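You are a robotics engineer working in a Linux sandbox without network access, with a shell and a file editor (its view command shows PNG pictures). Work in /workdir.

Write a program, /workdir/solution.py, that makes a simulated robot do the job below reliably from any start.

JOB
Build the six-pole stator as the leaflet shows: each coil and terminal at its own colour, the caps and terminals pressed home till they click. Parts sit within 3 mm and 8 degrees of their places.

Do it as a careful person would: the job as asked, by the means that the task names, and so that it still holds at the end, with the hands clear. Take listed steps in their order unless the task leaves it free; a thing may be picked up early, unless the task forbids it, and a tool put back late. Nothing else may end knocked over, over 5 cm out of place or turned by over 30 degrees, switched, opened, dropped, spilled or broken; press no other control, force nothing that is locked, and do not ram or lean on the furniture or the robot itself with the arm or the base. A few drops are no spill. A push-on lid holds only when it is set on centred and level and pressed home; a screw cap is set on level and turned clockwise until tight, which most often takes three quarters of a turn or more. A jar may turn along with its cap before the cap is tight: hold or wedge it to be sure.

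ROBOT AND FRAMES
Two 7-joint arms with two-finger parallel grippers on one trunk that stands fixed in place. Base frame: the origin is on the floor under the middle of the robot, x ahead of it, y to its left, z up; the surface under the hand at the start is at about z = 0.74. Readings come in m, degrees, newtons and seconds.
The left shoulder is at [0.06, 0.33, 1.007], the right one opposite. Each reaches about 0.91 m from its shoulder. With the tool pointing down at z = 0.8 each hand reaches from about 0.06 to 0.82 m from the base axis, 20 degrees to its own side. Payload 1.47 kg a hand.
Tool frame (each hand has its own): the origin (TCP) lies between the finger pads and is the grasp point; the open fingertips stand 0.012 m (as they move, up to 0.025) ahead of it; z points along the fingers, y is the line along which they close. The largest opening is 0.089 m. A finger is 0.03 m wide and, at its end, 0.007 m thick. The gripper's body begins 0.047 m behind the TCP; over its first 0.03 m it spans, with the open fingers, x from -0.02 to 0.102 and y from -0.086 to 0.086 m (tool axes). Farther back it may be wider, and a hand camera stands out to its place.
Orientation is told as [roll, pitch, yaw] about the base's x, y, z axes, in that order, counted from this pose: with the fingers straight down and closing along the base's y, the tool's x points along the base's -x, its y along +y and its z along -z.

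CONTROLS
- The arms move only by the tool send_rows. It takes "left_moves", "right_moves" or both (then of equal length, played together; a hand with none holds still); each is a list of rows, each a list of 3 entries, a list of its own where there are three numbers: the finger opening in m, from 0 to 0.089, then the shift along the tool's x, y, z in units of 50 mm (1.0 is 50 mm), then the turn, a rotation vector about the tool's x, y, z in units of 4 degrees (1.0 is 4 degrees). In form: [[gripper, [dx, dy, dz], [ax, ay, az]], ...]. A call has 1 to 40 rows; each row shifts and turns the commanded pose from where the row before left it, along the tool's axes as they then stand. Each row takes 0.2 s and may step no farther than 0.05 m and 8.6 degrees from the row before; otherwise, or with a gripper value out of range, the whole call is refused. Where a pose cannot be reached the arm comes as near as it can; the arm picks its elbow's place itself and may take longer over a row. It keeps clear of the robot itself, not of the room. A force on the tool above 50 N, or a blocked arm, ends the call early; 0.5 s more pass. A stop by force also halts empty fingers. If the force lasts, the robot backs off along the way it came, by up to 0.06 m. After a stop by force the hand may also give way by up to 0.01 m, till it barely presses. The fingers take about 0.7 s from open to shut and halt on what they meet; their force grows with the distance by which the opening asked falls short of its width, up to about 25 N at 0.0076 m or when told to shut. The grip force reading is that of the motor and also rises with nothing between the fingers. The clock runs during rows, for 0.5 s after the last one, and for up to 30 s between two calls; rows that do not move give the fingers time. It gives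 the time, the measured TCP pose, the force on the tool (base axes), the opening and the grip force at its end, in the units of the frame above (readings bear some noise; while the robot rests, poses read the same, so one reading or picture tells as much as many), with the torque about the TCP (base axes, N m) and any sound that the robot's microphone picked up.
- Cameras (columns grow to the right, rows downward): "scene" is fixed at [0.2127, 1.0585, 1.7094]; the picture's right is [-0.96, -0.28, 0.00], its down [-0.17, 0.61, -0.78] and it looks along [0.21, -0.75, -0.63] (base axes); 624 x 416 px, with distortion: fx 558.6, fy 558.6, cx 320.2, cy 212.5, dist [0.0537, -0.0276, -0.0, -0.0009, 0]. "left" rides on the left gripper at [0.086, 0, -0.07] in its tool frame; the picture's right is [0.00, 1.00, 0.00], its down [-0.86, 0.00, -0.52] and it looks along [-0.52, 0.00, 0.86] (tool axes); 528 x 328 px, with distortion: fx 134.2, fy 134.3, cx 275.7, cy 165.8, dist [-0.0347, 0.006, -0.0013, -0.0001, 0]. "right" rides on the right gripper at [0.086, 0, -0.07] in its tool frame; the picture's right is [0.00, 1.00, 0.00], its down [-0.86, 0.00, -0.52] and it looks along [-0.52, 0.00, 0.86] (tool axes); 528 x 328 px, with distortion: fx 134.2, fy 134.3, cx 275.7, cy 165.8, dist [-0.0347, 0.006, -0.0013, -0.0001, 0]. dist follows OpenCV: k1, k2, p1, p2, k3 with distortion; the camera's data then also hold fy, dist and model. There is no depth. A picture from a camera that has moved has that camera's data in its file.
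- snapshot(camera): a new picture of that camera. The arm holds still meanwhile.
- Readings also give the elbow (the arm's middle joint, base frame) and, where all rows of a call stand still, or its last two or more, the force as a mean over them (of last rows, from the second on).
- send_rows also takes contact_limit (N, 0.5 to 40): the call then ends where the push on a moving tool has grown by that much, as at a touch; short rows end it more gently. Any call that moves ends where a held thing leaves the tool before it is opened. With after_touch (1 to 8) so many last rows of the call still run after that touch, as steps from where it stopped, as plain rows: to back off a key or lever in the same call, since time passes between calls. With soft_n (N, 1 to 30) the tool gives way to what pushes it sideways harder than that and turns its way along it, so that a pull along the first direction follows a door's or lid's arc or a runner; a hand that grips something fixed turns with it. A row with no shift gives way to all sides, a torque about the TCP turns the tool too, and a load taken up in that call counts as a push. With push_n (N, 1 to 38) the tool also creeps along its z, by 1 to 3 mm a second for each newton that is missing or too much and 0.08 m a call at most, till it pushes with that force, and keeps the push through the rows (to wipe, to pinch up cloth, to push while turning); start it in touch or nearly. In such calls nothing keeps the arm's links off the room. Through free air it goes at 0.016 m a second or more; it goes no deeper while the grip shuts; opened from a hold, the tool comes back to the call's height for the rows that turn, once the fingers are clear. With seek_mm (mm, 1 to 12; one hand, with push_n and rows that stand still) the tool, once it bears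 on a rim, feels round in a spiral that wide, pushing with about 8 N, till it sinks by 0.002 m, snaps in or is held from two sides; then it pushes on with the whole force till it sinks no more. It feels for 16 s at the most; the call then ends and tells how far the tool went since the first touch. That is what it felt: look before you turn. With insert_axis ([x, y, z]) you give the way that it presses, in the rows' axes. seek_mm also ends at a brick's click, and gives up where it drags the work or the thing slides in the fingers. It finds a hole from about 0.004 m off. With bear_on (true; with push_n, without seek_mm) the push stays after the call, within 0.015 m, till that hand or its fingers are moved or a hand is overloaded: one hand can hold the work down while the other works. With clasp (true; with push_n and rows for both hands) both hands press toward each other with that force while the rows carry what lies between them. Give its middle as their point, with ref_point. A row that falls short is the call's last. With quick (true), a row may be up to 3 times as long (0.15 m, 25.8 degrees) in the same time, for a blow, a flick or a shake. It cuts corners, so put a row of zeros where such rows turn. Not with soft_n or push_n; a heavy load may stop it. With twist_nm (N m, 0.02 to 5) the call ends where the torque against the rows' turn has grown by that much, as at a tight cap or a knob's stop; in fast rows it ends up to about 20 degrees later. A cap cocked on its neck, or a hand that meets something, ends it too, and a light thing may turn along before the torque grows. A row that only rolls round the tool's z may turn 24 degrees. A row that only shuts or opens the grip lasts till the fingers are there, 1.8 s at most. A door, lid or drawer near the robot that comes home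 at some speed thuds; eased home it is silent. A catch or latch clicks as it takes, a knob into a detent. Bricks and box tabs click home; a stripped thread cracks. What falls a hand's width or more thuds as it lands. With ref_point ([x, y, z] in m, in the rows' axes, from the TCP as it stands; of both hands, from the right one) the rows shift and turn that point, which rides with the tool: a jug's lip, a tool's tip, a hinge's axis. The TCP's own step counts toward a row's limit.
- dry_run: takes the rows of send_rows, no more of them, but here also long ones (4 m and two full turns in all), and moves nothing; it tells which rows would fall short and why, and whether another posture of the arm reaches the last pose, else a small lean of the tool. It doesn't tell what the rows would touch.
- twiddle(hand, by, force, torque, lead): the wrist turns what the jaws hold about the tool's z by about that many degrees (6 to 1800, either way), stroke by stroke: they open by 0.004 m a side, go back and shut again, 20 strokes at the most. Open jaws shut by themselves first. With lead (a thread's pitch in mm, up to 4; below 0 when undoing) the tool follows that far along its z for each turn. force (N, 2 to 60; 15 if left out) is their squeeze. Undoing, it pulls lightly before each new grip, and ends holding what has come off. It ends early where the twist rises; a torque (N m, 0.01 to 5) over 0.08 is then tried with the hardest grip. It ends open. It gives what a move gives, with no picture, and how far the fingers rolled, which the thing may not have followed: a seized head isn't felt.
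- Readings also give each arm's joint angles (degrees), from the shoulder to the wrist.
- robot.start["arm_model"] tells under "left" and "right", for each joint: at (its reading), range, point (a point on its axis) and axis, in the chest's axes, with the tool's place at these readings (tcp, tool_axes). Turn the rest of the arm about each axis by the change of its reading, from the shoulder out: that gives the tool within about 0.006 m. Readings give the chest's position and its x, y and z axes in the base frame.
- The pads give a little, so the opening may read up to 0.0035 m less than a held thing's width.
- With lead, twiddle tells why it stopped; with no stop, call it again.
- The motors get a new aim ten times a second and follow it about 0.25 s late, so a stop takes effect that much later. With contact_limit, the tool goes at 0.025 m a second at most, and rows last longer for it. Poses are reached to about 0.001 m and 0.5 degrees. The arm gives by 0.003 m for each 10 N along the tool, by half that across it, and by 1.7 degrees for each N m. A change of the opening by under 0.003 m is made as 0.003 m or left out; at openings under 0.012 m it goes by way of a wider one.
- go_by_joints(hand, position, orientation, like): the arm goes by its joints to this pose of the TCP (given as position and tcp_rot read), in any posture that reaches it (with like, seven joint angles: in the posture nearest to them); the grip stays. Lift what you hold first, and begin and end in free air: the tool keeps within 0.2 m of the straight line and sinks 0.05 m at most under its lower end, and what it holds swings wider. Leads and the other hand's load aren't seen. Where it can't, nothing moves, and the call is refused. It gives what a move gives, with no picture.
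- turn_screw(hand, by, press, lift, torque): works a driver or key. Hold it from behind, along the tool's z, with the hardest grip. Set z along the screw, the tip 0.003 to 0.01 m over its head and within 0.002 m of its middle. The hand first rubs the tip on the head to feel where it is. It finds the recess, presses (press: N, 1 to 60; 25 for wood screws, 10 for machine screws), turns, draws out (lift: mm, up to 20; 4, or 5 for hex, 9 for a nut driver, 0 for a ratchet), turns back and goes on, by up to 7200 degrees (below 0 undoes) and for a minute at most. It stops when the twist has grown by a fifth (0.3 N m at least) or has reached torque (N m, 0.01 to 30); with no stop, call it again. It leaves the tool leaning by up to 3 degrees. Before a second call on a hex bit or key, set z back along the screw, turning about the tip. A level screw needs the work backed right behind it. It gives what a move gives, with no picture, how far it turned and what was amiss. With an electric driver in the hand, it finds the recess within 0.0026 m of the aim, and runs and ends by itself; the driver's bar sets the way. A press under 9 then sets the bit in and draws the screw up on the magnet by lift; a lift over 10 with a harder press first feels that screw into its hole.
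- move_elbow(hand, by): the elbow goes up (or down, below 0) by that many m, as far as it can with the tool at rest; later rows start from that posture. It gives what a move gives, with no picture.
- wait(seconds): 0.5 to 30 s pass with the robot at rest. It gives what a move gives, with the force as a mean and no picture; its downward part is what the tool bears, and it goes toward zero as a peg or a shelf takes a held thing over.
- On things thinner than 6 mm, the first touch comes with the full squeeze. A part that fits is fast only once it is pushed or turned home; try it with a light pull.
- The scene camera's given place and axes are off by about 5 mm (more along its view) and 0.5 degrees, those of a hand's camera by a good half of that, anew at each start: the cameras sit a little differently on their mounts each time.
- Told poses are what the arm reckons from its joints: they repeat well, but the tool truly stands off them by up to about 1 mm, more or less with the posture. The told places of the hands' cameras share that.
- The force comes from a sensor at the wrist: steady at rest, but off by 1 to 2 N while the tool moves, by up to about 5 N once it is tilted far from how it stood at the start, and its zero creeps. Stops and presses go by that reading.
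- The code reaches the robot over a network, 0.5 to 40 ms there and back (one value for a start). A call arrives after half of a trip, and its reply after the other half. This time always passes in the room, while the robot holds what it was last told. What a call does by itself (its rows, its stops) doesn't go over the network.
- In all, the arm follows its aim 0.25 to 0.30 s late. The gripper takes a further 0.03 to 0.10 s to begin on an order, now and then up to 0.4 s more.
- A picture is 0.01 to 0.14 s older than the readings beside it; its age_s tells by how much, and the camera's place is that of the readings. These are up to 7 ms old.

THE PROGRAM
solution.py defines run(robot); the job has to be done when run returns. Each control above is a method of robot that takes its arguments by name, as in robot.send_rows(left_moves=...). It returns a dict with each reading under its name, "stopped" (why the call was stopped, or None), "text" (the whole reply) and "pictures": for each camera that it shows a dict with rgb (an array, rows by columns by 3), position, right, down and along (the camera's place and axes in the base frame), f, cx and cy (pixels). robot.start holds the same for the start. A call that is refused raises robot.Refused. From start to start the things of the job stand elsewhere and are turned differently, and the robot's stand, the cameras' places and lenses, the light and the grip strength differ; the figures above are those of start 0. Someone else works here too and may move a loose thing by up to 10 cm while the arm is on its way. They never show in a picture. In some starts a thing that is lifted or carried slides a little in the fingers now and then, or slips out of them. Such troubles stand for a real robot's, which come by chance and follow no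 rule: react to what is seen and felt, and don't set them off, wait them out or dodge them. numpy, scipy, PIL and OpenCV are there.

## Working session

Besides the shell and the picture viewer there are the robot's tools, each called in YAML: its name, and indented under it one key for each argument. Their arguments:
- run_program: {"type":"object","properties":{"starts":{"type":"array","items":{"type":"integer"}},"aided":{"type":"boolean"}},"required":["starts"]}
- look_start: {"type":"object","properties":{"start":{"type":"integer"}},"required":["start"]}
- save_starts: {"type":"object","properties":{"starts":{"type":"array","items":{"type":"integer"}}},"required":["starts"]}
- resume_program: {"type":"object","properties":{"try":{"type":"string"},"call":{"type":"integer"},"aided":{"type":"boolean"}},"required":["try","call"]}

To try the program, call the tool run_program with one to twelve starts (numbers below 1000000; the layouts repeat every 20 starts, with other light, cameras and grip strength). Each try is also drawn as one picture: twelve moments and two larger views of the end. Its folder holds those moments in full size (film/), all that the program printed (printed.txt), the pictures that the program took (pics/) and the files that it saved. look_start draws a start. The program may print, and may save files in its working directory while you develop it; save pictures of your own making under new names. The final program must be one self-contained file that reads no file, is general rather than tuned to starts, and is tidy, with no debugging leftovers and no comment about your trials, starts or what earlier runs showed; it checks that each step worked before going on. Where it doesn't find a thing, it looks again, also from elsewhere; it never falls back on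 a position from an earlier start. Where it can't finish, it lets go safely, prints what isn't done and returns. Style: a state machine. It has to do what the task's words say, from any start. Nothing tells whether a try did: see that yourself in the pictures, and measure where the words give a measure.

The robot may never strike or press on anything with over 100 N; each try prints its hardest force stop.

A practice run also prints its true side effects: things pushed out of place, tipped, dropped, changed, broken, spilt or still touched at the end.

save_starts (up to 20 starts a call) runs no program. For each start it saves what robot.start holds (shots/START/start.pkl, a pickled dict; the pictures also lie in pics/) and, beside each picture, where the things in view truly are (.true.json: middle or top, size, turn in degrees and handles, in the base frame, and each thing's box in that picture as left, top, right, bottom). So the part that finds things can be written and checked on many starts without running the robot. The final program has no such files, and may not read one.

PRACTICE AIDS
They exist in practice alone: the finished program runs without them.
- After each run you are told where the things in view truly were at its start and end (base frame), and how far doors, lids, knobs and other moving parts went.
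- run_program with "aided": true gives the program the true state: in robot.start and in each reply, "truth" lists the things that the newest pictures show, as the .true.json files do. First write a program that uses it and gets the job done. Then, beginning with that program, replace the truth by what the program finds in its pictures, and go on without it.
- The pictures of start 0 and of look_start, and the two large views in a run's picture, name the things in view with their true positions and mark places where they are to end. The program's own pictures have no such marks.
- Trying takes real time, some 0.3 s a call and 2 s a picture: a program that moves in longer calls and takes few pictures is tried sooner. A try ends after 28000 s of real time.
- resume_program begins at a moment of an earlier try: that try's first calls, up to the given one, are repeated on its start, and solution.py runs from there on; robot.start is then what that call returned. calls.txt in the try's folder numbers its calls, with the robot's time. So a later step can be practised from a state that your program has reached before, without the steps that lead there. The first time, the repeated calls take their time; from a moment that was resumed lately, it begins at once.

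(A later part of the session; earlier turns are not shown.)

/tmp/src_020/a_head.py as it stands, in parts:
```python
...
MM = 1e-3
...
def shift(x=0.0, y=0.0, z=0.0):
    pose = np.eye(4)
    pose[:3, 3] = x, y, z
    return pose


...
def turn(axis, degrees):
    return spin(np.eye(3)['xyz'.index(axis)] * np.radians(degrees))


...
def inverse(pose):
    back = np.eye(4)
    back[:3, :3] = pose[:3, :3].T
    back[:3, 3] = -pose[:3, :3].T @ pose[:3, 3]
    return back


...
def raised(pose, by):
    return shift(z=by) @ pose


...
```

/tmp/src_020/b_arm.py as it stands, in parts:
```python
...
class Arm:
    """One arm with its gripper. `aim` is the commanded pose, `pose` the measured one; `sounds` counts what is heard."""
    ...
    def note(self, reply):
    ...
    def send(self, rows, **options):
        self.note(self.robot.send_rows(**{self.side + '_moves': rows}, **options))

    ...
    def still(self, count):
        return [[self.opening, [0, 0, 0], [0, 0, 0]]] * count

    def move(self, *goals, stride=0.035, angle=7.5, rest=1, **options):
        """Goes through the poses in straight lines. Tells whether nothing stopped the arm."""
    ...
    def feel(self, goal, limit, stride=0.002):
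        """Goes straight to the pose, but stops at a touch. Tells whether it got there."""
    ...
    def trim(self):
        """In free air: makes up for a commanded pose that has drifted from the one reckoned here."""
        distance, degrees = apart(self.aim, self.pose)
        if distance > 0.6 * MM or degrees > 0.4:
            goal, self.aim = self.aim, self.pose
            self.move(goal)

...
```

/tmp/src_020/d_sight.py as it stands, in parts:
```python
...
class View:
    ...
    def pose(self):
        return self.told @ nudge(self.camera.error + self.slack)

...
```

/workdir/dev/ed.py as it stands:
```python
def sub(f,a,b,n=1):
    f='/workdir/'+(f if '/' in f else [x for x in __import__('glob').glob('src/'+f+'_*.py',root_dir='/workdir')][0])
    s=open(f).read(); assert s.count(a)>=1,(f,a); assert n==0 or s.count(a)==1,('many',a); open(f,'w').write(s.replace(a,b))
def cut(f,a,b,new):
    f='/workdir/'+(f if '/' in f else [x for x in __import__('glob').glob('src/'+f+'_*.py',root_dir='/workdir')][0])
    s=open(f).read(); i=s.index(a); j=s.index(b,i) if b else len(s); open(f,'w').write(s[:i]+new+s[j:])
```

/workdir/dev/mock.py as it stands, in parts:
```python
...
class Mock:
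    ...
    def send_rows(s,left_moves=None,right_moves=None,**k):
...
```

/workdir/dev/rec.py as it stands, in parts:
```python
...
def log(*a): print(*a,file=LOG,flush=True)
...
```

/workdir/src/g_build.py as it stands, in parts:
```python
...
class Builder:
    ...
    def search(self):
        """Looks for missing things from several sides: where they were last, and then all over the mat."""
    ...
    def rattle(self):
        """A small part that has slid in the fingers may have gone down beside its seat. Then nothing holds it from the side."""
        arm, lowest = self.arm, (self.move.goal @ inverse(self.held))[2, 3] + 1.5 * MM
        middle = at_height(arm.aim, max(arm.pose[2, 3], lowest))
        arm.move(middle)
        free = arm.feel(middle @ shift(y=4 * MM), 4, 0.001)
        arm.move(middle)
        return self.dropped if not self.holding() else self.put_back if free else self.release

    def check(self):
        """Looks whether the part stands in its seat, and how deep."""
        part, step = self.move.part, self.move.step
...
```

```bash
cd /workdir; sed -n 1252,1292p runs/022_start184/log.txt | cut -c1-230;  python3 dev/sm.py 022 | sed 's/.*| ri/ri/' | cut -c1-300
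```

```text
STATE carry ('green terminal', 180)
   [653] send r t1168 n28 [448.6  30.  907.7] [1.1, -30.1, -31.1] F [-0.1, -1.1, -0.5] w 13.9 
   [654] send r t1170 n7 [448.4  29.1 875. ] [1.0, -30.1, -31.1] F [-0.1, -0.8, -0.3] w 13.9 
   [655] send r t1171 n2 [447.4  30.2 874.8] [1.6, -30.1, -30.6] F [-0.2, -0.5, -0.5] w 13.9 
STATE align ('green terminal', 180)
   [656] shot 144
  base [-1.2 -0.4  0.2] ring               518.9    19.6  75.2 yaw   -0.1 tilt   0.0
STATE insert ('green terminal', 180)
   [657] send r t1172 n3 [446.8  29.1 874.7] [1.6, -30.1, -30.6] F [-0.3, -0.7, -0.5] w 13.9 
   [658] send r t1173 n2 [446.8  29.1 875.7] [1.6, -30.1, -30.6] F [-0.1, -0.7, -0.4] w 13.9 
   [659] send r t1174 n2 [446.4  28.6 870.1] [1.4, -30.1, -30.1] F [-0.1, -0.7, -0.2] w 13.9 
   [660] send r t1177 n12 [447.1  29.5 856.3] [1.7, -30.3, -30.3] F [2.0, -1.0, 3.4] w 13.9 
  peck (-0.4, 0.0) [0.5 0.8 1.1]
STATE rattle ('green terminal', 180)
   [661] send r t1178 n2 [447.   29.2 857.1] [1.7, -30.2, -30.1] F [3.3, 0.3, -0.5] w 13.9 
   [662] send r t1180 n4 [448.1  30.6 856.9] [1.4, -30.1, -30.1] F [-0.1, -2.1, -0.2] w 13.9 stopped in row 4 (right hand): the force on the tool changed
   [663] send r t1181 n2 [446.9  30.  857.9] [1.8, -30.2, -30.2] F [2.8, 0.2, -0.4] w 13.9 
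STATE release ('green terminal', 180)
   [664] send r t1182 n3 [446.6  29.3 856.9] [1.2, -29.7, -29.9] F [-0.1, -0.8, -0.5] w 18.9 
   [665] send r t1184 n7 [428.4  37.8 906.6] [1.2, -29.7, -29.8] F [0.0, -0.9, -0.6] w 18.9 
STATE check ('green terminal', 180)
   [666] send r t1185 n3 [428.5  37.7 906.6] [1.2, -29.7, -29.8] F [-0.1, -0.8, -0.3] w 59.7 
   [667] shot 145
  base [-1.1  0.6 -0.1] ring               519.1    20.6  74.9 yaw   -0.2 tilt   0.0
  check 0.40425531914893614 (np.float64(0.4677254388606779), np.float64(215.0608748078516)) [-0.  -0.2  0.8] [ 0.4 -0.1  0. ]
STATE press ('green terminal', 180)
   [668] send r t1189 n13 [466.6  21.8 894.1] [-0.1, -0.2, -29.8] F [0.2, -0.4, 0.1] w 0.0 
   [669] send r t1190 n1 [466.1  20.7 891.8] [-0.1, 0.2, -29.9] F [-0.1, -0.3, -0.2] w 0.0 
   [670] send r t1192 n11 [466.5  21.7 878.6] [-0.1, 0.2, -29.8] F [-0.1, -0.5, 0.4] w 0.0 stopped in row 11 (right hand): the force on the tool change
   [671] send r t1195 n10 [466.9  22.3 878.4] [0.2, 0.0, -29.9] F [-1.4, -2.3, 12.3] w 0.0 
  press 12 [ 0.7  1.6 -0.3] 0
   [672] send r t1198 n10 [469.2  20.  877.5] [0.2, 0.0, -30.0] F [-0.6, -1.0, 2.4] w 0.0 stopped in row 10 (right hand): the force on the tool passed heard: snap stops so far: 1, the hardest at 95 N
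  press 22 [ 3.  -0.7 -1.2] 1
   [673] send r t1200 n9 [469.3  20.4 916.5] [0.2, 0.0, -30.0] F [0.0, -0.5, -0.2] w 0.0  stops so far: 1, the hardest at 95 N
   [674] send r t1201 n2 [469.1  20.3 917.4] [0.2, 0.0, -30.0] F [-0.2, -0.4, -0.1] w 0.0  stops so far: 1, the hardest at 95 N
STATE note_seated ('green terminal', 180)
STATE choose ('green terminal', 180)
  plan yellow terminal    323.6  -279.4   7.0 yaw  154.0 tilt  90.0 right Step(kind='terminal', colour='yellow', angle=150) cost 6.9 pick [ -0.  60. -26.] goal [474.4  46.5 817. ] [  0.  -30.  -60.1]
STATE approach ('yellow terminal', 150)
   [675] send r t1206 n19 [ 388.4 -311.6  853.3] [0.6, 60.0, -25.5] F [0.0, -0.1, 0.6] w 28.1  stops so far: 1, the hardest at 95 N
   [676] send r t1207 n3 [ 388.8 -311.4  842. ] [0.5, 59.9, -25.6] F [0.0, -0.3, 0.6] w 28.1  stops so far: 1, the hardest at 95 N
riR j p0 | caR SEAR j | caR p1 RATT P22 | caR p0 RATT P22 | caR p1 RATT P22 | teR> j | teR p1 RATT PUT_ | teR p1 RATT P22 | teR> j | teR p1 RATT P12 | teR p0 RATT P22 REPO
riR p0 | caR p4 p7 p1 RATT P22 | caR p0 RATT P22 | caR p0 RATT P30 | teR p9 p10 p0 RATT P22 | teR j j p2 RATT P22 | teR p10 p10 p0 RATT P22 REPO
riR p0 | caR SEAR | caR p1 RATT P30 | caR p0 RATT P22 | caR p0 RATT P22 | teR j p0 RATT PUT_ j | teR SEAR j | teR j j p1 RATT PUT_ | teR j p1 RATT P22 | teR> | teR j | teR j p1 RATT P22 | teR p1 RATT PUT_ | teR p0 RATT PUT_ | teR p0 RATT P12 REPO
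riR p3 | caR p4 p4 p0 RATT P12 | caR p0 RATT P22 | caR p1 RATT P12 | teR j DROP SEAR j j | teR p1 RATT P12 | teR> | teR p0 RATT PUT_ | teR p0 RATT P12 | teR> | teR p10 p11 p0 RATT P22 REPO
riR p0 | caR p1 RATT P22 | caR p0 RATT P22 | caR DROP SEAR | caR p4 p5 p0 RATT P22 | teR p0 RATT P22 | teR p1 RATT P22 | teR p0 RATT P22 REPO
riR p14 p0 | caR p1 RATT P30 | caR p0 RATT P22 | caR p1 RATT P22 | teR LET_ SEAR | teR p0 RATT P12 | teL p1 RATT P22 | teR> | teL j j p0 RATT P22 REPO
riR j p0 | caR p1 RATT P22 | caR p0 RATT P30 | caR p0 RATT P12 | teR p0 RATT P22 | teR> j j | teR p2 RATT P22 | teR p11 p11 p1 RATT P22 REPO
riR p1 | caR p1 RATT P12 | caR p0 RATT P12 | caR p5 p1 RATT P12 | teR> | teR p2 RATT PUT_ | teR p2 RATT PUT_ | teR p11 p12 p2 RATT PUT_ | teR p12 p11 p11 p11 p2 RATT P12 | teR> | teR p1 RATT P22 | teR> | teR | teR p1 RATT PUT_ | teR p1 RATT PUT_ | teR p1 RATT P22 REPO
riR p0 | caR p0 RATT P22 | caR p1 RATT P30 | caR p0 RATT P22 | teR p0 RATT P22 | teR j p1 RATT j P22 | teR p0 RATT P22 REPO
riR p6 | caR p0 RATT P30 | caR p1 RATT P22 | caR p0 RATT P30 | teR p2 RATT P22 | teL p0 RATT PUT_ | teL p1 RATT P22 | teR p1 RATT P12 REPO
riL j p0 | caR p5 p5 p1 RATT P22 | caR p0 RATT P22 | caR p5 p6 p0 RATT P22 | teR> | teR j p1 RATT P12 | teR p1 RATT P22 | teR p1 RATT P12 REPO
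riL p17 p8 p17 p6 | caR j p4 p4 p0 RATT P22 | caR p-1 P12 | caR p4 p5 p1 RATT PUT_ | caR p1 RATT P22 | teL j p1 RATT P22 | teR p0 RATT P12 | teR> SEAR | teL p0 RATT PUT_ | teL p1 RATT P12 REPO
```

```bash
cd /workdir; grep -h "hardest pr" runs/0*/log.txt | sed 's/.*hardest pr/hardest pr/' | cut -c1-150 | sort | uniq -c | head; python3 - <<'EOF'
import re,glob,numpy as np
np.set_printoptions(precision=1,suppress=True,linewidth=200)
rows={'cap':[],'terminal':[]}
for f in sorted(glob.glob('/workdir/runs/02*_start*/log.txt')):
    L=open(f).read().split('\n'); prev=None
    for i,l in enumerate(L):
        m=re.match(r"STATE (\w+) (?:\('([a-z ]+)', (\S+)\))?",l)
        if m: kind=(m[2] or 'x').split()[-1]; prev=None
        m=re.match(r'  press (\d+) \[(.*)\] (\d)$',l)
        if m and kind in rows:
            d=np.array(m[2].split(),float); F=np.array(re.search(r'F \[([^]]*)',L[i-1])[1].split(','),float)
            if m[3]!='0' and prev is not None: rows[kind].append((*(d-prev),*F,int(m[1])))
            prev=d
for k,r in rows.items():
    r=np.array(r); print(k,len(r)); print(np.percentile(r,[0,5,25,50,75,95,100],axis=0))
EOF
```

```text
    448 hardest press of base, trunk or arm so far: 54 N stops so far: 1
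     30 hardest press of base, trunk or arm so far: 54 N stops so far: 2
     45 hardest press of base, trunk or arm so far: 54 N stops so far: 3
cap 71
[[-0.8 -0.6 -1.5 -2.8 -2.7 20.5 22. ]
 [-0.7 -0.6 -1.4 -2.5 -2.3 20.9 22. ]
 [-0.5 -0.4 -1.3 -1.8 -1.5 21.7 22. ]
 [-0.4 -0.3 -1.2 -1.2 -1.  22.4 22. ]
 [-0.2 -0.1 -1.1 -0.6 -0.5 27.9 30. ]
 [ 0.   0.  -0.9  0.2  0.6 30.4 30. ]
 [ 0.1  0.3 -0.8  0.5  1.4 30.8 30. ]]
terminal 51
[[-1.6 -2.3 -1.5 -2.5 -2.5  2.4 22. ]
 [-1.4 -1.1 -1.4 -2.2 -2.2 20.4 22. ]
 [-1.  -0.8 -1.1 -1.6 -1.5 21.4 22. ]
 [-0.6 -0.6 -1.  -1.3 -0.9 21.8 22. ]
 [-0.4 -0.1 -0.9 -0.8  0.  22.4 22. ]
 [-0.1  0.7 -0.7 -0.3  0.9 22.9 22. ]
 [ 2.3  0.8 -0.5  0.7  1.1 23.6 22. ]]
```

```bash
cd /workdir; for r in 187 182; do grep -A4 "STATE rattle ('.* terminal" runs/022_start$r/log.txt | cut -c1-140 | head -36; done; grep -n "stop" runs/022_start184/calls.txt | head -3; grep -n "^67[0-3]" runs/022_start184/calls.txt | cut -c1-600
```

```text
STATE rattle ('red terminal', 210)
   [524] send r t931 n2 [353.  -59.8 855.9] [-1.4, -29.8, 8.7] F [0.3, 0.1, -0.1] w 13.6 
   [525] send r t932 n4 [353.  -58.3 856.1] [-1.7, -29.8, 8.6] F [0.8, -3.5, 0.4] w 13.6 
   [526] send r t933 n2 [353.2 -59.7 856. ] [-1.4, -29.8, 8.7] F [0.0, -0.2, -0.6] w 13.6 
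STATE put_back ('red terminal', 210)
--
STATE rattle ('red terminal', 210)
   [555] send r t984 n1 [362.8 -72.8 855.8] [-0.5, -29.7, 52.9] F [0.1, -0.3, 0.3] w 13.6 
   [556] send r t986 n4 [361.  -72.1 855.9] [-0.7, -29.7, 52.8] F [2.9, -1.3, -0.8] w 13.6 
   [557] send r t987 n2 [362.1 -73.5 855.8] [-0.4, -29.6, 52.9] F [-0.7, 0.3, -0.2] w 13.6 
STATE put_back ('red terminal', 210)
--
STATE rattle ('red terminal', 210)
   [594] send r t1048 n1 [393.1 -47.6 857.1] [-0.3, -29.7, -157.0] F [0.2, -0.4, 1.0] w 13.6 
   [595] send r t1049 n4 [393.9 -49.8 857.2] [-0.7, -29.6, -156.9] F [-0.7, 3.5, -0.3] w 13.6 
   [596] send r t1050 n2 [392.8 -48.1 857.3] [-0.2, -29.7, -157.0] F [1.0, -1.0, 0.6] w 13.6 
STATE put_back ('red terminal', 210)
--
STATE rattle ('red terminal', 210)
   [638] send r t1116 n1 [390.1 -67.6 856.4] [-0.6, -29.9, 142.9] F [-0.1, -0.1, 0.4] w 13.6 
   [639] send r t1118 n4 [388.7 -69.3 856.5] [-1.1, -29.8, 143.0] F [0.5, 0.4, -0.2] w 13.6 stopped in row 4 (right hand): the force on the 
   [640] send r t1119 n2 [389.5 -68.  856.2] [-0.2, -29.8, 142.6] F [-0.6, -1.1, 1.9] w 13.6 
STATE release ('red terminal', 210)
--
STATE rattle ('green terminal', 180)
   [691] send r t1203 n2 [349.4 -19.7 855.5] [-0.2, -30.3, -29.9] F [0.5, -0.3, 0.3] w 13.6 
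   [692] send r t1205 n4 [349.6 -19.  855.5] [-0.5, -30.3, -29.9] F [0.7, -0.4, -0.1] w 13.6 stopped in row 4 (right hand): the force on the
   [693] send r t1206 n2 [349.1 -20.3 855.7] [-0.1, -29.9, -30.1] F [0.8, -0.1, -0.2] w 13.6 
STATE release ('green terminal', 180)
--
STATE rattle ('yellow terminal', 150)
   [750] send r t1304 n2 [363.1  13.2 856.6] [-1.4, -29.9, -59.2] F [3.9, 2.4, -1.8] w 13.6 
   [751] send r t1305 n4 [365.4  14.  856.1] [-1.8, -30.1, -59.2] F [-0.8, -1.0, 0.3] w 13.6 
   [752] send r t1306 n2 [363.8  13.1 856.7] [-1.5, -30.0, -59.3] F [2.8, 1.1, -0.5] w 13.6 
STATE put_back ('yellow terminal', 150)
--
STATE rattle ('red terminal', 210)
   [505] send r t926 n2 [406.8 -67.6 851.2] [0.7, -45.0, 29.6] F [-0.2, 1.6, 0.6] w 14.1 
   [506] send r t928 n4 [405.8 -66.1 851.3] [0.6, -45.1, 29.4] F [2.1, -0.8, 0.6] w 14.1 
   [507] send r t929 n2 [406.1 -67.7 851.5] [0.8, -45.0, 29.6] F [0.1, 2.6, 0.6] w 14.1 
STATE put_back ('red terminal', 210)
--
STATE rattle ('red terminal', 210)
   [558] send r t1032 n2 [406.6 -67.2 849.3] [0.3, -45.0, 29.6] F [0.0, 1.5, 1.4] w 13.5 
   [559] send r t1034 n4 [405.1 -65.8 849.5] [0.1, -45.0, 29.6] F [1.8, -0.5, 0.5] w 13.5 
   [560] send r t1035 n2 [405.9 -66.8 849.4] [0.3, -45.0, 29.6] F [-0.1, 1.7, 0.7] w 13.5 
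STATE put_back ('red terminal', 210)
--
STATE rattle ('red terminal', 210)
   [591] send r t1091 n2 [407.  -66.9 849.8] [-0.1, -45.5, 30.2] F [0.2, 1.5, 1.2] w 13.5 
   [592] send r t1092 n4 [405.5 -65.6 849.9] [-0.1, -45.5, 30.2] F [0.2, 0.7, 0.9] w 13.5 stopped in row 4 (right hand): the force on the to
   [593] send r t1093 n2 [406.7 -66.8 849.8] [-0.1, -45.5, 30.2] F [-0.9, 1.8, 0.9] w 13.5 
STATE release ('red terminal', 210)
--
STATE rattle ('green terminal', 180)
   [658] send r t1213 n2 [395.1 -30.2 850. ] [0.3, -45.0, -0.1] F [-0.3, 1.2, 0.9] w 14.1 
   [659] send r t1215 n4 [395.1 -28.4 850.2] [0.2, -45.0, -0.1] F [0.1, 0.3, 0.6] w 14.1 stopped in row 4 (right hand): the force on the too
   [660] send r t1216 n2 [395.  -30.  850.3] [0.3, -45.0, -0.1] F [0.4, 2.1, 0.7] w 14.1 
STATE release ('green terminal', 180)
--
STATE rattle ('yellow terminal', 150)
   [692] send r t1274 n2 [404.2   8.2 851.7] [-0.9, -44.8, -29.0] F [0.7, 3.0, 1.2] w 14.1 
   [693] send r t1276 n4 [405.4   9.7 851.5] [-1.3, -44.8, -29.0] F [-1.7, -1.1, 1.6] w 14.1 
   [694] send r t1277 n2 [404.1   8.3 851.9] [-0.9, -44.7, -29.0] F [0.2, 3.1, 0.1] w 14.1 
STATE put_back ('yellow terminal', 150)
--
STATE rattle ('yellow terminal', 150)
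   [722] send r t1328 n2 [413.9  13.5 858.8] [-0.2, -29.8, -59.7] F [2.7, 3.9, -1.6] w 14.1 
   [723] send r t1329 n4 [415.6  14.4 859.6] [-0.7, -30.0, -59.6] F [-1.5, 0.2, 0.6] w 14.1 
   [724] send r t1330 n2 [413.9  13.6 859.7] [-0.3, -29.8, -59.7] F [1.3, 2.7, -0.5] w 14.1 
STATE put_back ('yellow terminal', 150)
--
670:670 1192.5 s send_rows
671:671 1195.0 s send_rows
672:672 1198.0 s send_rows
673:673 1200.3 s send_rows
```

```bash
cd /workdir; cat > /tmp/e.py <<'EOF'
exec(open('/workdir/dev/ed.py').read())
sub('g',"""        arm.move(middle)
        free = arm.feel(middle @ shift(y=4 * MM), 4, 0.001)
        arm.move(middle)
""","""        arm.move(middle)
        before = arm.pose
        arm.feel(middle @ shift(y=5 * MM), 4, 0.001)
        free = (inverse(before) @ arm.pose)[1, 3] > 3.4 * MM
        log('  rattle', (inverse(before) @ arm.pose)[:3, 3] * 1e3)
        arm.move(middle)
""")
EOF
python3 /tmp/e.py; cat > solution.py <<'EOF'
def run(robot):
    print(robot.start['right_position'],robot.start['right_contact_force'])
    r=robot.send_rows(right_moves=[[0,[0,0,0],[0,0,0]]]*10,push_n=22,soft_n=2)
    print('\n'.join(l for l in r['text'].split('\n') if not l.startswith(('left','chest'))))
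EOF
```

```text
(no output)
```

resume_program:
  try: "022_start184"
  call: 671
  aided: true

```text
start 184: the program ran to its end; ended at 1198 s after 1 calls; force stops 1, the hardest at 95 N; side effects: st green terminal is still touched; picture: runs/023_start184/film.png
truly, at the start (base frame, m): yellow-topped pole coil middle [0.388, 0.215, 0.774], turned -32.0 degrees; green-topped pole coil middle [0.515, 0.175, 0.774], turned -125.0 degrees; red-topped pole coil middle [0.351, 0.375, 0.774], turned -68.0 degrees; yellow-topped pole coil middle [0.386, 0.112, 0.774], turned -86.0 degrees; green-topped pole coil middle [0.348, 0.28, 0.774], turned -68.0 degrees; red-topped pole coil middle [0.513, 0.277, 0.774], turned 25.0 degrees; cream pole wedge middle [0.617, 0.315, 0.774], turned -141.0 degrees; cream pole wedge middle [0.605, 0.401, 0.774], turned 28.0 degrees; cream pole wedge middle [0.522, 0.364, 0.774], turned -14.0 degrees; cream pole wedge middle [0.588, 0.231, 0.774], turned 50.0 degrees; cream pole wedge middle [0.755, 0.327, 0.774], turned -52.0 degrees; cream pole wedge middle [0.454, 0.208, 0.774], turned -143.0 degrees; black connection ring middle [0.561, -0.19, 0.747], turned -81.0 degrees; white push cap middle [0.448, -0.305, 0.747], turned 135.0 degrees; white push cap middle [0.501, -0.348, 0.747], turned 10.0 degrees; white push cap middle [0.562, -0.309, 0.747], turned 110.0 degrees
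truly, at the end (base frame, m): yellow-topped pole coil middle [0.52, -0.028, 0.78], turned -89.0 degrees; green-topped pole coil middle [0.562, -0.005, 0.78], turned -29.0 degrees; red-topped pole coil middle [0.478, -0.004, 0.78], turned -150.0 degrees; yellow-topped pole coil middle [0.52, 0.068, 0.78], turned 89.0 degrees; green-topped pole coil middle [0.478, 0.044, 0.78], turned 150.0 degrees; red-topped pole coil middle [0.561, 0.044, 0.78], turned 30.0 degrees; cream pole wedge middle [0.493, 0.065, 0.78], turned 119.0 degrees; cream pole wedge middle [0.494, -0.025, 0.78], turned -120.0 degrees; cream pole wedge middle [0.468, 0.019, 0.78], turned 179.0 degrees; cream pole wedge middle [0.545, 0.064, 0.78], turned 60.0 degrees; cream pole wedge middle [0.545, -0.026, 0.78], turned -59.0 degrees; cream pole wedge middle [0.572, 0.019, 0.78], turned -1.0 degrees; black connection ring middle [0.531, 0.02, 0.821], turned -90.0 degrees; white push cap middle [0.596, 0.02, 0.831], turned 68.0 degrees; white push cap middle [0.492, -0.051, 0.831], turned 23.0 degrees; white push cap middle [0.492, 0.09, 0.831], turned 80.0 degrees
[0.4668, 0.0224, 0.8786] [-1.4, -2.3, 12.3]
time: 1198.0
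right_position: [0.4693, 0.0201, 0.8775]
right_tcp_rot: [0.2, 0.0, -30.0]
right_contact_force: [-0.6, -1.0, 2.4]
right_mean force: [-1.58, -2.37, 20.27]
right_wrist_torque: [0.04, -0.01, -0.02]
right_width: 0.0
right_finger_force: 22.2
right_joint angles: [23.5, 19.3, 18.7, 108.6, -7.5, 53.1, -104.3]
right_elbow: [0.1851, -0.2571, 1.2669]
right joints allow a turn about the tool's z of: [290.0, -100.0]
heard: snap
stops so far: 1, the hardest at 95 N
stopped in row 10 (right hand): the force on the tool passed its limit at 95 N (the readings are from after the stop); the commanded pose is now the measured one
```

```bash
cd /workdir; cat > solution.py <<'EOF'
def show(r):
    print(r['time'],r['right_position'],r['right_contact_force'],r['right_wrist_torque'],r['right_width'],[l[:90] for l in r['text'].split('\n') if l.startswith(('heard','stop'))])
def run(robot):
    for n in (3,3,3,10,10,20):
        show(robot.send_rows(right_moves=[[0,[0,0,0],[0,0,0]]]*n,push_n=22,soft_n=2))
    show(robot.send_rows(right_moves=[[0,[0,0,-0.2],[0,0,0]]]*3))
EOF
```

```text
(no output)
```

resume_program:
  try: "022_start184"
  call: 671
  aided: true

```text
start 184: the program ran to its end; ended at 1205 s after 7 calls; force stops 2, the hardest at 96 N; side effects: none; picture: runs/024_start184/film.png
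truly, at the start (base frame, m): yellow-topped pole coil middle [0.388, 0.215, 0.774], turned -32.0 degrees; green-topped pole coil middle [0.515, 0.175, 0.774], turned -125.0 degrees; red-topped pole coil middle [0.351, 0.375, 0.774], turned -68.0 degrees; yellow-topped pole coil middle [0.386, 0.112, 0.774], turned -86.0 degrees; green-topped pole coil middle [0.348, 0.28, 0.774], turned -68.0 degrees; red-topped pole coil middle [0.513, 0.277, 0.774], turned 25.0 degrees; cream pole wedge middle [0.617, 0.315, 0.774], turned -141.0 degrees; cream pole wedge middle [0.605, 0.401, 0.774], turned 28.0 degrees; cream pole wedge middle [0.522, 0.364, 0.774], turned -14.0 degrees; cream pole wedge middle [0.588, 0.231, 0.774], turned 50.0 degrees; cream pole wedge middle [0.755, 0.327, 0.774], turned -52.0 degrees; cream pole wedge middle [0.454, 0.208, 0.774], turned -143.0 degrees; black connection ring middle [0.561, -0.19, 0.747], turned -81.0 degrees; white push cap middle [0.448, -0.305, 0.747], turned 135.0 degrees; white push cap middle [0.501, -0.348, 0.747], turned 10.0 degrees; white push cap middle [0.562, -0.309, 0.747], turned 110.0 degrees
truly, at the end (base frame, m): yellow-topped pole coil middle [0.52, -0.028, 0.78], turned -89.0 degrees; green-topped pole coil middle [0.562, -0.005, 0.78], turned -29.0 degrees; red-topped pole coil middle [0.478, -0.004, 0.78], turned -150.0 degrees; yellow-topped pole coil middle [0.52, 0.068, 0.78], turned 90.0 degrees; green-topped pole coil middle [0.478, 0.044, 0.78], turned 150.0 degrees; red-topped pole coil middle [0.561, 0.044, 0.78], turned 30.0 degrees; cream pole wedge middle [0.493, 0.065, 0.78], turned 119.0 degrees; cream pole wedge middle [0.494, -0.025, 0.78], turned -120.0 degrees; cream pole wedge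 middle [0.468, 0.019, 0.78], turned 179.0 degrees; cream pole wedge middle [0.545, 0.064, 0.78], turned 60.0 degrees; cream pole wedge middle [0.545, -0.026, 0.78], turned -59.0 degrees; cream pole wedge middle [0.573, 0.019, 0.78], turned -1.0 degrees; black connection ring middle [0.531, 0.02, 0.821], turned -90.0 degrees; white push cap middle [0.596, 0.02, 0.831], turned 68.0 degrees; white push cap middle [0.492, -0.05, 0.831], turned 23.0 degrees; white push cap middle [0.492, 0.09, 0.831], turned 80.0 degrees
1196.1 [0.4665, 0.022, 0.8772] [-5.0, -4.7, 20.8] [-0.06, 0.08, -0.03] 0.0 ['heard: snap']
1197.2 [0.4664, 0.0219, 0.8772] [0.3, -0.4, 19.1] [0.06, -0.03, -0.02] 0.0 []
1198.4 [0.4664, 0.0219, 0.8772] [-1.0, -1.7, 22.6] [0.01, 0.03, -0.02] 0.0 []
1199.1 [0.4688, 0.0204, 0.8777] [-0.3, -1.2, 2.3] [0.07, 0.03, -0.03] 0.0 ['stops so far: 1, the hardest at 96 N', 'stopped in row 2 (right hand): the force on the tool passed its limit at 96 N (the reading']
1201.6 [0.4688, 0.0205, 0.8774] [-2.3, -1.4, 22.0] [0.04, 0.09, -0.04] 0.0 ['stops so far: 1, the hardest at 96 N']
1204.3 [0.4695, 0.0204, 0.8776] [0.0, -0.7, 1.6] [0.06, 0.0, -0.02] 0.0 ['stops so far: 2, the hardest at 96 N', 'stopped in row 11 (right hand): the force on the tool passed its limit at 61 N (the readin']
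1205.4 [0.4703, 0.0198, 0.9069] [0.1, -0.1, -0.1] [0.04, -0.01, -0.02] 0.0 ['stops so far: 2, the hardest at 96 N']
```

```bash
cd /workdir; cat src/[a-b]_*.py > solution.py; cat >> solution.py <<'EOF'

def run(robot):
    arm=Arm(robot,'right',Counter()); arm.opening=0; P=arm.pose; out=[]
    arm.send(arm.still(3),push_n=22,soft_n=2); arm.aim=arm.pose
    for x in (0,3,-6):
      for y in np.arange(-7,4.1,0.7):
        T=P@shift(x*MM,y*MM,0)
        arm.move(raised(arm.aim,0.012),raised(T,0.008),stride=0.005); arm.trim()
        arm.feel(raised(T,-0.003),3,0.0015)
        r=robot.send_rows(right_moves=arm.still(30),push_n=26,soft_n=2); arm.note(r); arm.aim=arm.pose
        d=(inverse(P)@arm.pose)[:3,3]*1e3
        s=r['stopped'] or ''
        out.append(f"x{x} y{y:.1f} -> {d.round(1)} {r['right_contact_force']} {s[:14]} {s.split('limit at')[-1][:6]}")
    arm.move(raised(arm.aim,0.03))
    open('out.txt','w').write('\n'.join(out))
EOF
```

```text
(no output)
```

resume_program:
  try: "022_start184"
  call: 671
  aided: true

```text
start 184: the program ran to its end; ended at 1699 s after 194 calls; force stops 5, the hardest at 82 N; side effects: none; picture: runs/025_start184/film.png
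truly, at the start (base frame, m): yellow-topped pole coil middle [0.388, 0.215, 0.774], turned -32.0 degrees; green-topped pole coil middle [0.515, 0.175, 0.774], turned -125.0 degrees; red-topped pole coil middle [0.351, 0.375, 0.774], turned -68.0 degrees; yellow-topped pole coil middle [0.386, 0.112, 0.774], turned -86.0 degrees; green-topped pole coil middle [0.348, 0.28, 0.774], turned -68.0 degrees; red-topped pole coil middle [0.513, 0.277, 0.774], turned 25.0 degrees; cream pole wedge middle [0.617, 0.315, 0.774], turned -141.0 degrees; cream pole wedge middle [0.605, 0.401, 0.774], turned 28.0 degrees; cream pole wedge middle [0.522, 0.364, 0.774], turned -14.0 degrees; cream pole wedge middle [0.588, 0.231, 0.774], turned 50.0 degrees; cream pole wedge middle [0.755, 0.327, 0.774], turned -52.0 degrees; cream pole wedge middle [0.454, 0.208, 0.774], turned -143.0 degrees; black connection ring middle [0.561, -0.19, 0.747], turned -81.0 degrees; white push cap middle [0.448, -0.305, 0.747], turned 135.0 degrees; white push cap middle [0.501, -0.348, 0.747], turned 10.0 degrees; white push cap middle [0.562, -0.309, 0.747], turned 110.0 degrees
truly, at the end (base frame, m): yellow-topped pole coil middle [0.522, -0.026, 0.78], turned -94.0 degrees; green-topped pole coil middle [0.566, -0.006, 0.78], turned -35.0 degrees; red-topped pole coil middle [0.483, 0.001, 0.78], turned -155.0 degrees; yellow-topped pole coil middle [0.53, 0.069, 0.78], turned 88.0 degrees; green-topped pole coil middle [0.487, 0.05, 0.78], turned 148.0 degrees; red-topped pole coil middle [0.57, 0.042, 0.78], turned 27.0 degrees; cream pole wedge middle [0.505, 0.069, 0.78], turned 118.0 degrees; cream pole wedge middle [0.497, -0.02, 0.78], turned -124.0 degrees; cream pole wedge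 middle [0.476, 0.027, 0.78], turned 178.0 degrees; cream pole wedge middle [0.556, 0.064, 0.78], turned 57.0 degrees; cream pole wedge middle [0.548, -0.026, 0.78], turned -65.0 degrees; cream pole wedge middle [0.578, 0.017, 0.78], turned -4.0 degrees; black connection ring middle [0.537, 0.021, 0.821], turned -94.0 degrees; white push cap middle [0.601, 0.016, 0.831], turned 63.0 degrees; white push cap middle [0.492, -0.046, 0.831], turned 18.0 degrees; white push cap middle [0.503, 0.094, 0.831], turned 75.0 degrees
```

```bash
cd /workdir; cat runs/025_start184/out.txt
```

```text
x0 y-7.0 -> [ -2.7 -13.3   5.8] [-1.2, -1.4, 3.3] stopped in row  82 N 
x0 y-6.3 -> [-1.9 -6.7  1.7] [0.6, -2.0, 25.5]  
x0 y-5.6 -> [  6.3 -12.4   6.4] [-1.0, -1.9, 26.4]  
x0 y-4.9 -> [-4.3  0.1  1.3] [0.2, -0.5, 25.9]  
x0 y-4.2 -> [  5.2 -13.    6.6] [-2.5, -2.1, 27.4]  
x0 y-3.5 -> [ 3.4 -8.8  6.3] [-0.6, -1.9, 26.4]  
x0 y-2.8 -> [-1.1 -4.1  1.7] [-0.4, -1.3, 26.4]  
x0 y-2.1 -> [ 3.6 -5.1  1.5] [0.2, -0.8, 24.9]  
x0 y-1.4 -> [-0.8 -4.5  1.6] [0.2, -0.5, 24.5]  
x0 y-0.7 -> [ 2.3 -2.2  1.7] [-0.3, -1.4, 26.0]  
x0 y0.0 -> [ 0.  -3.6  1.7] [0.0, -1.3, 26.3]  
x0 y0.7 -> [ 2.1 -1.   1.4] [-0.7, -2.0, 27.4]  
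x0 y1.4 -> [ 0.4 -1.5  1.7] [-0.8, -1.4, 26.3]  
x0 y2.1 -> [1.9 0.3 1.5] [-0.2, -1.4, 25.9]  
x0 y2.8 -> [0.5 0.1 1.5] [-1.1, -0.8, 25.5]  
x0 y3.5 -> [1.5 2.  1.3] [-0.1, -1.4, 26.2]  
x3 y-7.0 -> [ 3.5 -9.3  6.2] [-1.0, -2.1, 26.5]  
x3 y-6.3 -> [ 3.5 -9.9  6.4] [-0.9, -1.0, 25.7]  
x3 y-5.6 -> [ 3.1 -9.8  6.1] [0.1, -1.7, 25.7]  
x3 y-4.9 -> [ 3.5 -2.9  1.6] [-0.8, -2.0, 26.6]  
x3 y-4.2 -> [ 4.7 -9.7  6.1] [-1.5, -1.0, 25.7]  
x3 y-3.5 -> [ 3.2 -3.8  1.6] [-0.1, -0.5, 24.7]  
x3 y-2.8 -> [  6.8 -10.1   6.5] [0.7, 0.3, 24.0]  
x3 y-2.1 -> [1.4 1.3 1.6] [-0.1, -1.3, 25.8]  
x3 y-1.4 -> [ 6.9 -9.5  6.4] [-1.9, -1.9, 27.2]  
x3 y-0.7 -> [0.5 4.1 1.7] [-1.0, -1.1, 27.0]  
x3 y0.0 -> [ 6.5 -5.8  6.4] [-1.4, -1.1, 25.4]  
x3 y0.7 -> [ 3.  -5.8  6. ] [0.5, -0.5, 25.6]  
x3 y1.4 -> [ 3.8 -5.4  5.9] [0.0, -2.2, 26.0]  
x3 y2.1 -> [ 4.9 -0.3  6.5] [-1.1, -1.5, 25.6]  
x3 y2.8 -> [4.3 0.3 5.9] [-0.5, -1.8, 3.5] stopped in row  52 N 
x3 y3.5 -> [5.  0.2 6.2] [-2.0, -1.9, 24.6]  
x-6 y-7.0 -> [-13.4  -8.7   1.9] [-1.2, -0.1, 26.7]  
x-6 y-6.3 -> [ 1.5 -9.1 11. ] [-1.8, -3.4, 24.7]  
x-6 y-5.6 -> [-9.9 -5.   6.1] [0.1, -0.8, 25.5]  
x-6 y-4.9 -> [ 0.1 -7.2  8. ] [-2.5, 1.7, 25.3]  
x-6 y-4.2 -> [-9.  -5.4  5.9] [-0.1, -1.1, 25.1]  
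x-6 y-3.5 -> [-0.6 -5.5  6.5] [-2.0, -0.5, 25.7]  
x-6 y-2.8 -> [-9.  -5.2  6.1] [0.3, -0.4, 25.6]  
x-6 y-2.1 -> [-2.  -3.7  5.9] [-0.6, -1.2, 25.7]  
x-6 y-1.4 -> [-7.8 -5.1  5.8] [-1.2, -0.2, 25.9]  
x-6 y-0.7 -> [-0.7 -5.1  6.4] [-1.2, -1.5, 25.6]  
x-6 y0.0 -> [-8.1 -1.   1.6] [-0.2, -2.4, 26.2]  
x-6 y0.7 -> [-4.   0.6  1.6] [0.4, -0.7, 25.2]  
x-6 y1.4 -> [-5.4 -4.6  5.6] [0.0, -0.6, 1.2] stopped in row  50 N 
x-6 y2.1 -> [-5.4  2.   1.4] [0.5, -1.1, 24.6]  
x-6 y2.8 -> [-3.8 -4.2  5.6] [-0.9, -1.7, 3.5] stopped in row  50 N 
x-6 y3.5 -> [-6.   3.1  1.6] [-1.4, -1.5, 26.8]  
```

```bash
cd /workdir; cat src/[a-b]_*.py > solution.py; cat >> solution.py <<'EOF'

def run(robot):
    arm=Arm(robot,'right',Counter()); arm.opening=0; P=shift(-0.0007,-0.0016,0)@arm.pose; out=[]; rng=np.random.default_rng(0)
    arm.send(arm.still(3),push_n=22,soft_n=2); arm.aim=arm.pose
    tip=shift(z=0.0248)
    for k in range(200):
        v=k%4; x,y=rng.uniform(-1,1,2)*(2,2.2)
        T=P@shift(x*MM,y*MM,0)@tip@[np.eye(4),np.eye(4),turn('y',4),turn('x',4)][v]@inverse(tip)
        arm.move(raised(arm.aim,0.022),stride=0.008); arm.trim(); arm.move(raised(T,0.008),stride=0.005); arm.trim()
        arm.feel(raised(T,-0.003),3,0.0015); d0=(inverse(P)@arm.pose@tip)[:3,3]*1e3-(0,0,24.8)
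        r=robot.send_rows(right_moves=arm.still(30),push_n=24,**({'soft_n':2} if v==0 else {})); arm.note(r); arm.aim=arm.pose
        d=(inverse(P)@arm.pose@tip)[:3,3]*1e3-(0,0,24.8)
        s=r['stopped'] or ''
        out.append(f"v{v} {d0.round(1)} -> {d.round(1)} {r['right_contact_force']} {s[:17]} {s.split('limit at')[-1][:6]}")
    arm.move(raised(arm.aim,0.03))
    open('out.txt','w').write('\n'.join(out))
EOF
```

```text
(no output)
```

resume_program:
  try: "022_start184"
  call: 671
  aided: true

```text
start 184: the program ran to its end; ended at 3752 s after 1133 calls; force stops 14, the hardest at 118 N; side effects: none; picture: runs/026_start184/film.png
truly, at the start (base frame, m): yellow-topped pole coil middle [0.388, 0.215, 0.774], turned -32.0 degrees; green-topped pole coil middle [0.515, 0.175, 0.774], turned -125.0 degrees; red-topped pole coil middle [0.351, 0.375, 0.774], turned -68.0 degrees; yellow-topped pole coil middle [0.386, 0.112, 0.774], turned -86.0 degrees; green-topped pole coil middle [0.348, 0.28, 0.774], turned -68.0 degrees; red-topped pole coil middle [0.513, 0.277, 0.774], turned 25.0 degrees; cream pole wedge middle [0.617, 0.315, 0.774], turned -141.0 degrees; cream pole wedge middle [0.605, 0.401, 0.774], turned 28.0 degrees; cream pole wedge middle [0.522, 0.364, 0.774], turned -14.0 degrees; cream pole wedge middle [0.588, 0.231, 0.774], turned 50.0 degrees; cream pole wedge middle [0.755, 0.327, 0.774], turned -52.0 degrees; cream pole wedge middle [0.454, 0.208, 0.774], turned -143.0 degrees; black connection ring middle [0.561, -0.19, 0.747], turned -81.0 degrees; white push cap middle [0.448, -0.305, 0.747], turned 135.0 degrees; white push cap middle [0.501, -0.348, 0.747], turned 10.0 degrees; white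 push cap middle [0.562, -0.309, 0.747], turned 110.0 degrees
truly, at the end (base frame, m): yellow-topped pole coil middle [0.52, -0.027, 0.78], turned -88.0 degrees; green-topped pole coil middle [0.562, -0.004, 0.78], turned -29.0 degrees; red-topped pole coil middle [0.479, -0.002, 0.78], turned -151.0 degrees; yellow-topped pole coil middle [0.521, 0.069, 0.78], turned 86.0 degrees; green-topped pole coil middle [0.479, 0.046, 0.78], turned 149.0 degrees; red-topped pole coil middle [0.563, 0.044, 0.78], turned 28.0 degrees; cream pole wedge middle [0.495, 0.066, 0.78], turned 119.0 degrees; cream pole wedge middle [0.494, -0.023, 0.78], turned -119.0 degrees; cream pole wedge middle [0.469, 0.022, 0.78], turned 179.0 degrees; cream pole wedge middle [0.546, 0.065, 0.78], turned 56.0 degrees; cream pole wedge middle [0.545, -0.025, 0.78], turned -58.0 degrees; cream pole wedge middle [0.573, 0.02, 0.78], turned -1.0 degrees; black connection ring middle [0.533, 0.021, 0.821], turned -91.0 degrees; white push cap middle [0.597, 0.02, 0.831], turned 67.0 degrees; white push cap middle [0.492, -0.049, 0.831], turned 22.0 degrees; white push cap middle [0.494, 0.092, 0.831], turned 79.0 degrees
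```

```bash
cd /workdir; grep stopped runs/026_start184/out.txt; echo; head -24 runs/026_start184/out.txt
```

```text
v0 [0.2 1.9 1.2] -> [-3.1  2.5  1.1] [-1.4, -2.4, 3.8] stopped in row 16  83 N 
v0 [1.7 0.7 1.2] -> [1.  0.5 1.2] [-0.6, -2.1, 2.4] stopped in row 17  110 N
v0 [ 0.  -0.2  1.2] -> [-2.9  0.4  1.2] [-0.1, -1.0, 1.0] stopped in row 22  87 N 
v0 [0.  2.4 1.3] -> [-0.8  2.4  0.9] [0.0, -0.5, 0.0] stopped in row 20  76 N 
v0 [1.  0.3 1.3] -> [-0.3  0.7  1.2] [-0.2, -0.9, 1.5] stopped in row 30  77 N 
v0 [-1.3  1.6  1.2] -> [-5.5  1.5  1.1] [-1.3, -2.0, 3.4] stopped in row 25  118 N
v0 [-0.9  3.   1.2] -> [-4.8  3.8  1.1] [-0.2, -0.5, 2.0] stopped in row 10  91 N 
v0 [-0.1  1.3  1.1] -> [-1.1  1.4  0.5] [1.2, -0.2, 1.2] stopped in row 30  111 N
v0 [ 1.3 -1.5  1.2] -> [ 1.1 -1.5  0.5] [-0.6, 0.1, 0.6] stopped in row 15  103 N
v0 [-2.  -0.4  1.1] -> [-3.9 -0.6  1.3] [-0.6, -0.9, 1.3] stopped in row 12  62 N 
v0 [1.8 0.8 1.2] -> [0.6 1.3 1.3] [-1.5, -1.4, 3.3] stopped in row 14  76 N 
v0 [-0.4  2.1  1.3] -> [-4.6  3.2  0.9] [-1.1, -0.8, 3.2] stopped in row 13  93 N 
v0 [-0.5 -0.4  1.2] -> [-4.7 -0.4  1.1] [-1.0, -1.4, 3.7] stopped in row 19  110 N
v0 [1.3 0.2 1. ] -> [-1.4  1.8  1.1] [0.0, -0.7, 0.8] stopped in row 8   60 N 

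v0 [ 0.6 -1.2  1.4] -> [ 0.4 -0.3  1.8] [-1.2, -1.1, 23.8]  
v1 [-2.2 -1.9  1.3] -> [-2.4 -0.4  1.5] [-7.7, -8.8, 23.5]  
v2 [1.5 1.5 0.9] -> [1.2 2.2 1.2] [-8.3, -9.4, 24.0]  
v3 [0.4 1.4 1.2] -> [0.5 1.5 1.6] [-7.6, -6.6, 24.7]  
v0 [0.2 1.9 1.2] -> [-3.1  2.5  1.1] [-1.4, -2.4, 3.8] stopped in row 16  83 N 
v1 [ 1.  -1.6  1.1] -> [ 0.8 -1.1  1.4] [-8.7, -8.3, 24.0]  
v2 [ 1.1 -1.8  0.8] -> [ 1.1 -1.5  1.1] [-8.8, -10.4, 24.8]  
v3 [ 0.8 -1.8  0.8] -> [ 0.6 -1.4  1.2] [-8.9, -8.5, 24.1]  
v0 [1.7 0.7 1.2] -> [1.  0.5 1.2] [-0.6, -2.1, 2.4] stopped in row 17  110 N
v1 [-0.7 -1.   1.3] -> [-0.8 -0.6  1.5] [-9.4, -9.5, 23.6]  
v2 [-2.3 -1.9  0.9] -> [-2.3 -1.6  1.2] [-8.7, -10.2, 24.9]  
v3 [0.3 0.6 1.1] -> [0.1 1.2 1.6] [-6.2, -7.4, 24.6]  
v0 [ 0.  -0.2  1.2] -> [-2.9  0.4  1.2] [-0.1, -1.0, 1.0] stopped in row 22  87 N 
v1 [2.5 2.4 1. ] -> [2.3 2.8 1.3] [-9.0, -9.3, 23.3]  
v2 [0.3 0.7 0.9] -> [0.2 1.4 1. ] [-8.5, -10.0, 24.9]  
v3 [ 1.4 -0.9  0.8] -> [ 1.3 -0.5  1.2] [-8.7, -8.7, 24.5]  
v0 [-1.4  1.4  1.1] -> [-1.4  1.7  1.4] [-0.7, -1.3, 24.0]  
v1 [ 0.2 -0.9  1.3] -> [0.  0.8 1.5] [-8.5, -8.1, 24.2]  
v2 [-0.1  1.5  0.7] -> [-0.1  2.   1.1] [-7.0, -7.7, 24.0]  
v3 [ 1.9 -0.3  0.8] -> [1.9 0.  1.1] [-8.5, -8.0, 24.5]  
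v0 [-0.  -0.3  1.3] -> [-0.1  0.3  1.6] [-1.5, -1.4, 23.9]  
v1 [ 0.8 -0.9  1.2] -> [0.6 0.4 1.4] [-8.3, -7.8, 24.0]  
v2 [-0.3  2.1  0.9] -> [-0.3  2.6  1.3] [-6.6, -7.3, 22.4]  
v3 [-0.8  0.3  1.1] -> [-0.8  1.2  1.6] [-5.5, -6.8, 23.7]  
```

```bash
cd /workdir; cat src/[a-b]_*.py > solution.py; cat >> solution.py <<'EOF'

def run(robot):
    arm=Arm(robot,'right',Counter()); arm.opening=0; P=shift(-0.0007,-0.0016,0)@arm.pose; out=[]; rng=np.random.default_rng(0)
    arm.send(arm.still(3),push_n=22,soft_n=2); arm.aim=arm.pose
    tip=shift(z=0.0248)
    for k in range(200):
        v=k%5; x,y=rng.uniform(-1,1,2)*(2,2.2)
        T=P@shift(x*MM,y*MM,0)@tip@[turn('y',4),turn('x',4),np.eye(4),np.eye(4),turn('y',4)][v]@inverse(tip)
        arm.move(raised(arm.aim,0.022),stride=0.008); arm.trim(); arm.move(raised(T,0.008),stride=0.005); arm.trim()
        arm.feel(raised(T,-0.003),3,0.0015); d0=(inverse(P)@arm.pose@tip)[:3,3]*1e3-(0,0,24.8)
        rows=arm.still(30)
        if v>2: rows=[[0,(T[:3,:3].T@np.array([-2.,-2,0])*MM/0.05/2).tolist(),[0,0,0]]]*2+rows[2:]
        r=robot.send_rows(right_moves=rows,push_n=24,**({'soft_n':(2,2,6)[v]} if v<3 else {})); arm.note(r); arm.aim=arm.pose
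        d=(inverse(P)@arm.pose@tip)[:3,3]*1e3-(0,0,24.8)
        s=r['stopped'] or ''
        out.append(f"v{v} {d0.round(1)} -> {d.round(1)} {r['right_tcp_rot']} {r['right_contact_force']} {s[:17]} {s.split('limit at')[-1][:6]}")
    arm.move(raised(arm.aim,0.03))
    open('out.txt','w').write('\n'.join(out))
EOF
```

```text
(no output)
```

resume_program:
  try: "022_start184"
  call: 671
  aided: true

```text
start 184: the program ran to its end; ended at 3776 s after 1128 calls; force stops 3, the hardest at 131 N; side effects: none; picture: runs/027_start184/film.png
truly, at the start (base frame, m): yellow-topped pole coil middle [0.388, 0.215, 0.774], turned -32.0 degrees; green-topped pole coil middle [0.515, 0.175, 0.774], turned -125.0 degrees; red-topped pole coil middle [0.351, 0.375, 0.774], turned -68.0 degrees; yellow-topped pole coil middle [0.386, 0.112, 0.774], turned -86.0 degrees; green-topped pole coil middle [0.348, 0.28, 0.774], turned -68.0 degrees; red-topped pole coil middle [0.513, 0.277, 0.774], turned 25.0 degrees; cream pole wedge middle [0.617, 0.315, 0.774], turned -141.0 degrees; cream pole wedge middle [0.605, 0.401, 0.774], turned 28.0 degrees; cream pole wedge middle [0.522, 0.364, 0.774], turned -14.0 degrees; cream pole wedge middle [0.588, 0.231, 0.774], turned 50.0 degrees; cream pole wedge middle [0.755, 0.327, 0.774], turned -52.0 degrees; cream pole wedge middle [0.454, 0.208, 0.774], turned -143.0 degrees; black connection ring middle [0.561, -0.19, 0.747], turned -81.0 degrees; white push cap middle [0.448, -0.305, 0.747], turned 135.0 degrees; white push cap middle [0.501, -0.348, 0.747], turned 10.0 degrees; white push cap middle [0.562, -0.309, 0.747], turned 110.0 degrees
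truly, at the end (base frame, m): yellow-topped pole coil middle [0.52, -0.028, 0.78], turned -88.0 degrees; green-topped pole coil middle [0.562, -0.004, 0.78], turned -29.0 degrees; red-topped pole coil middle [0.478, -0.003, 0.78], turned -150.0 degrees; yellow-topped pole coil middle [0.52, 0.068, 0.78], turned 88.0 degrees; green-topped pole coil middle [0.478, 0.045, 0.78], turned 150.0 degrees; red-topped pole coil middle [0.562, 0.044, 0.78], turned 29.0 degrees; cream pole wedge middle [0.494, 0.065, 0.78], turned 120.0 degrees; cream pole wedge middle [0.494, -0.024, 0.78], turned -121.0 degrees; cream pole wedge middle [0.468, 0.02, 0.78], turned 180.0 degrees; cream pole wedge middle [0.546, 0.064, 0.78], turned 59.0 degrees; cream pole wedge middle [0.545, -0.025, 0.78], turned -59.0 degrees; cream pole wedge middle [0.573, 0.02, 0.78], turned -1.0 degrees; black connection ring middle [0.531, 0.02, 0.821], turned -90.0 degrees; white push cap middle [0.597, 0.02, 0.831], turned 67.0 degrees; white push cap middle [0.492, -0.05, 0.831], turned 23.0 degrees; white push cap middle [0.493, 0.091, 0.831], turned 80.0 degrees
```

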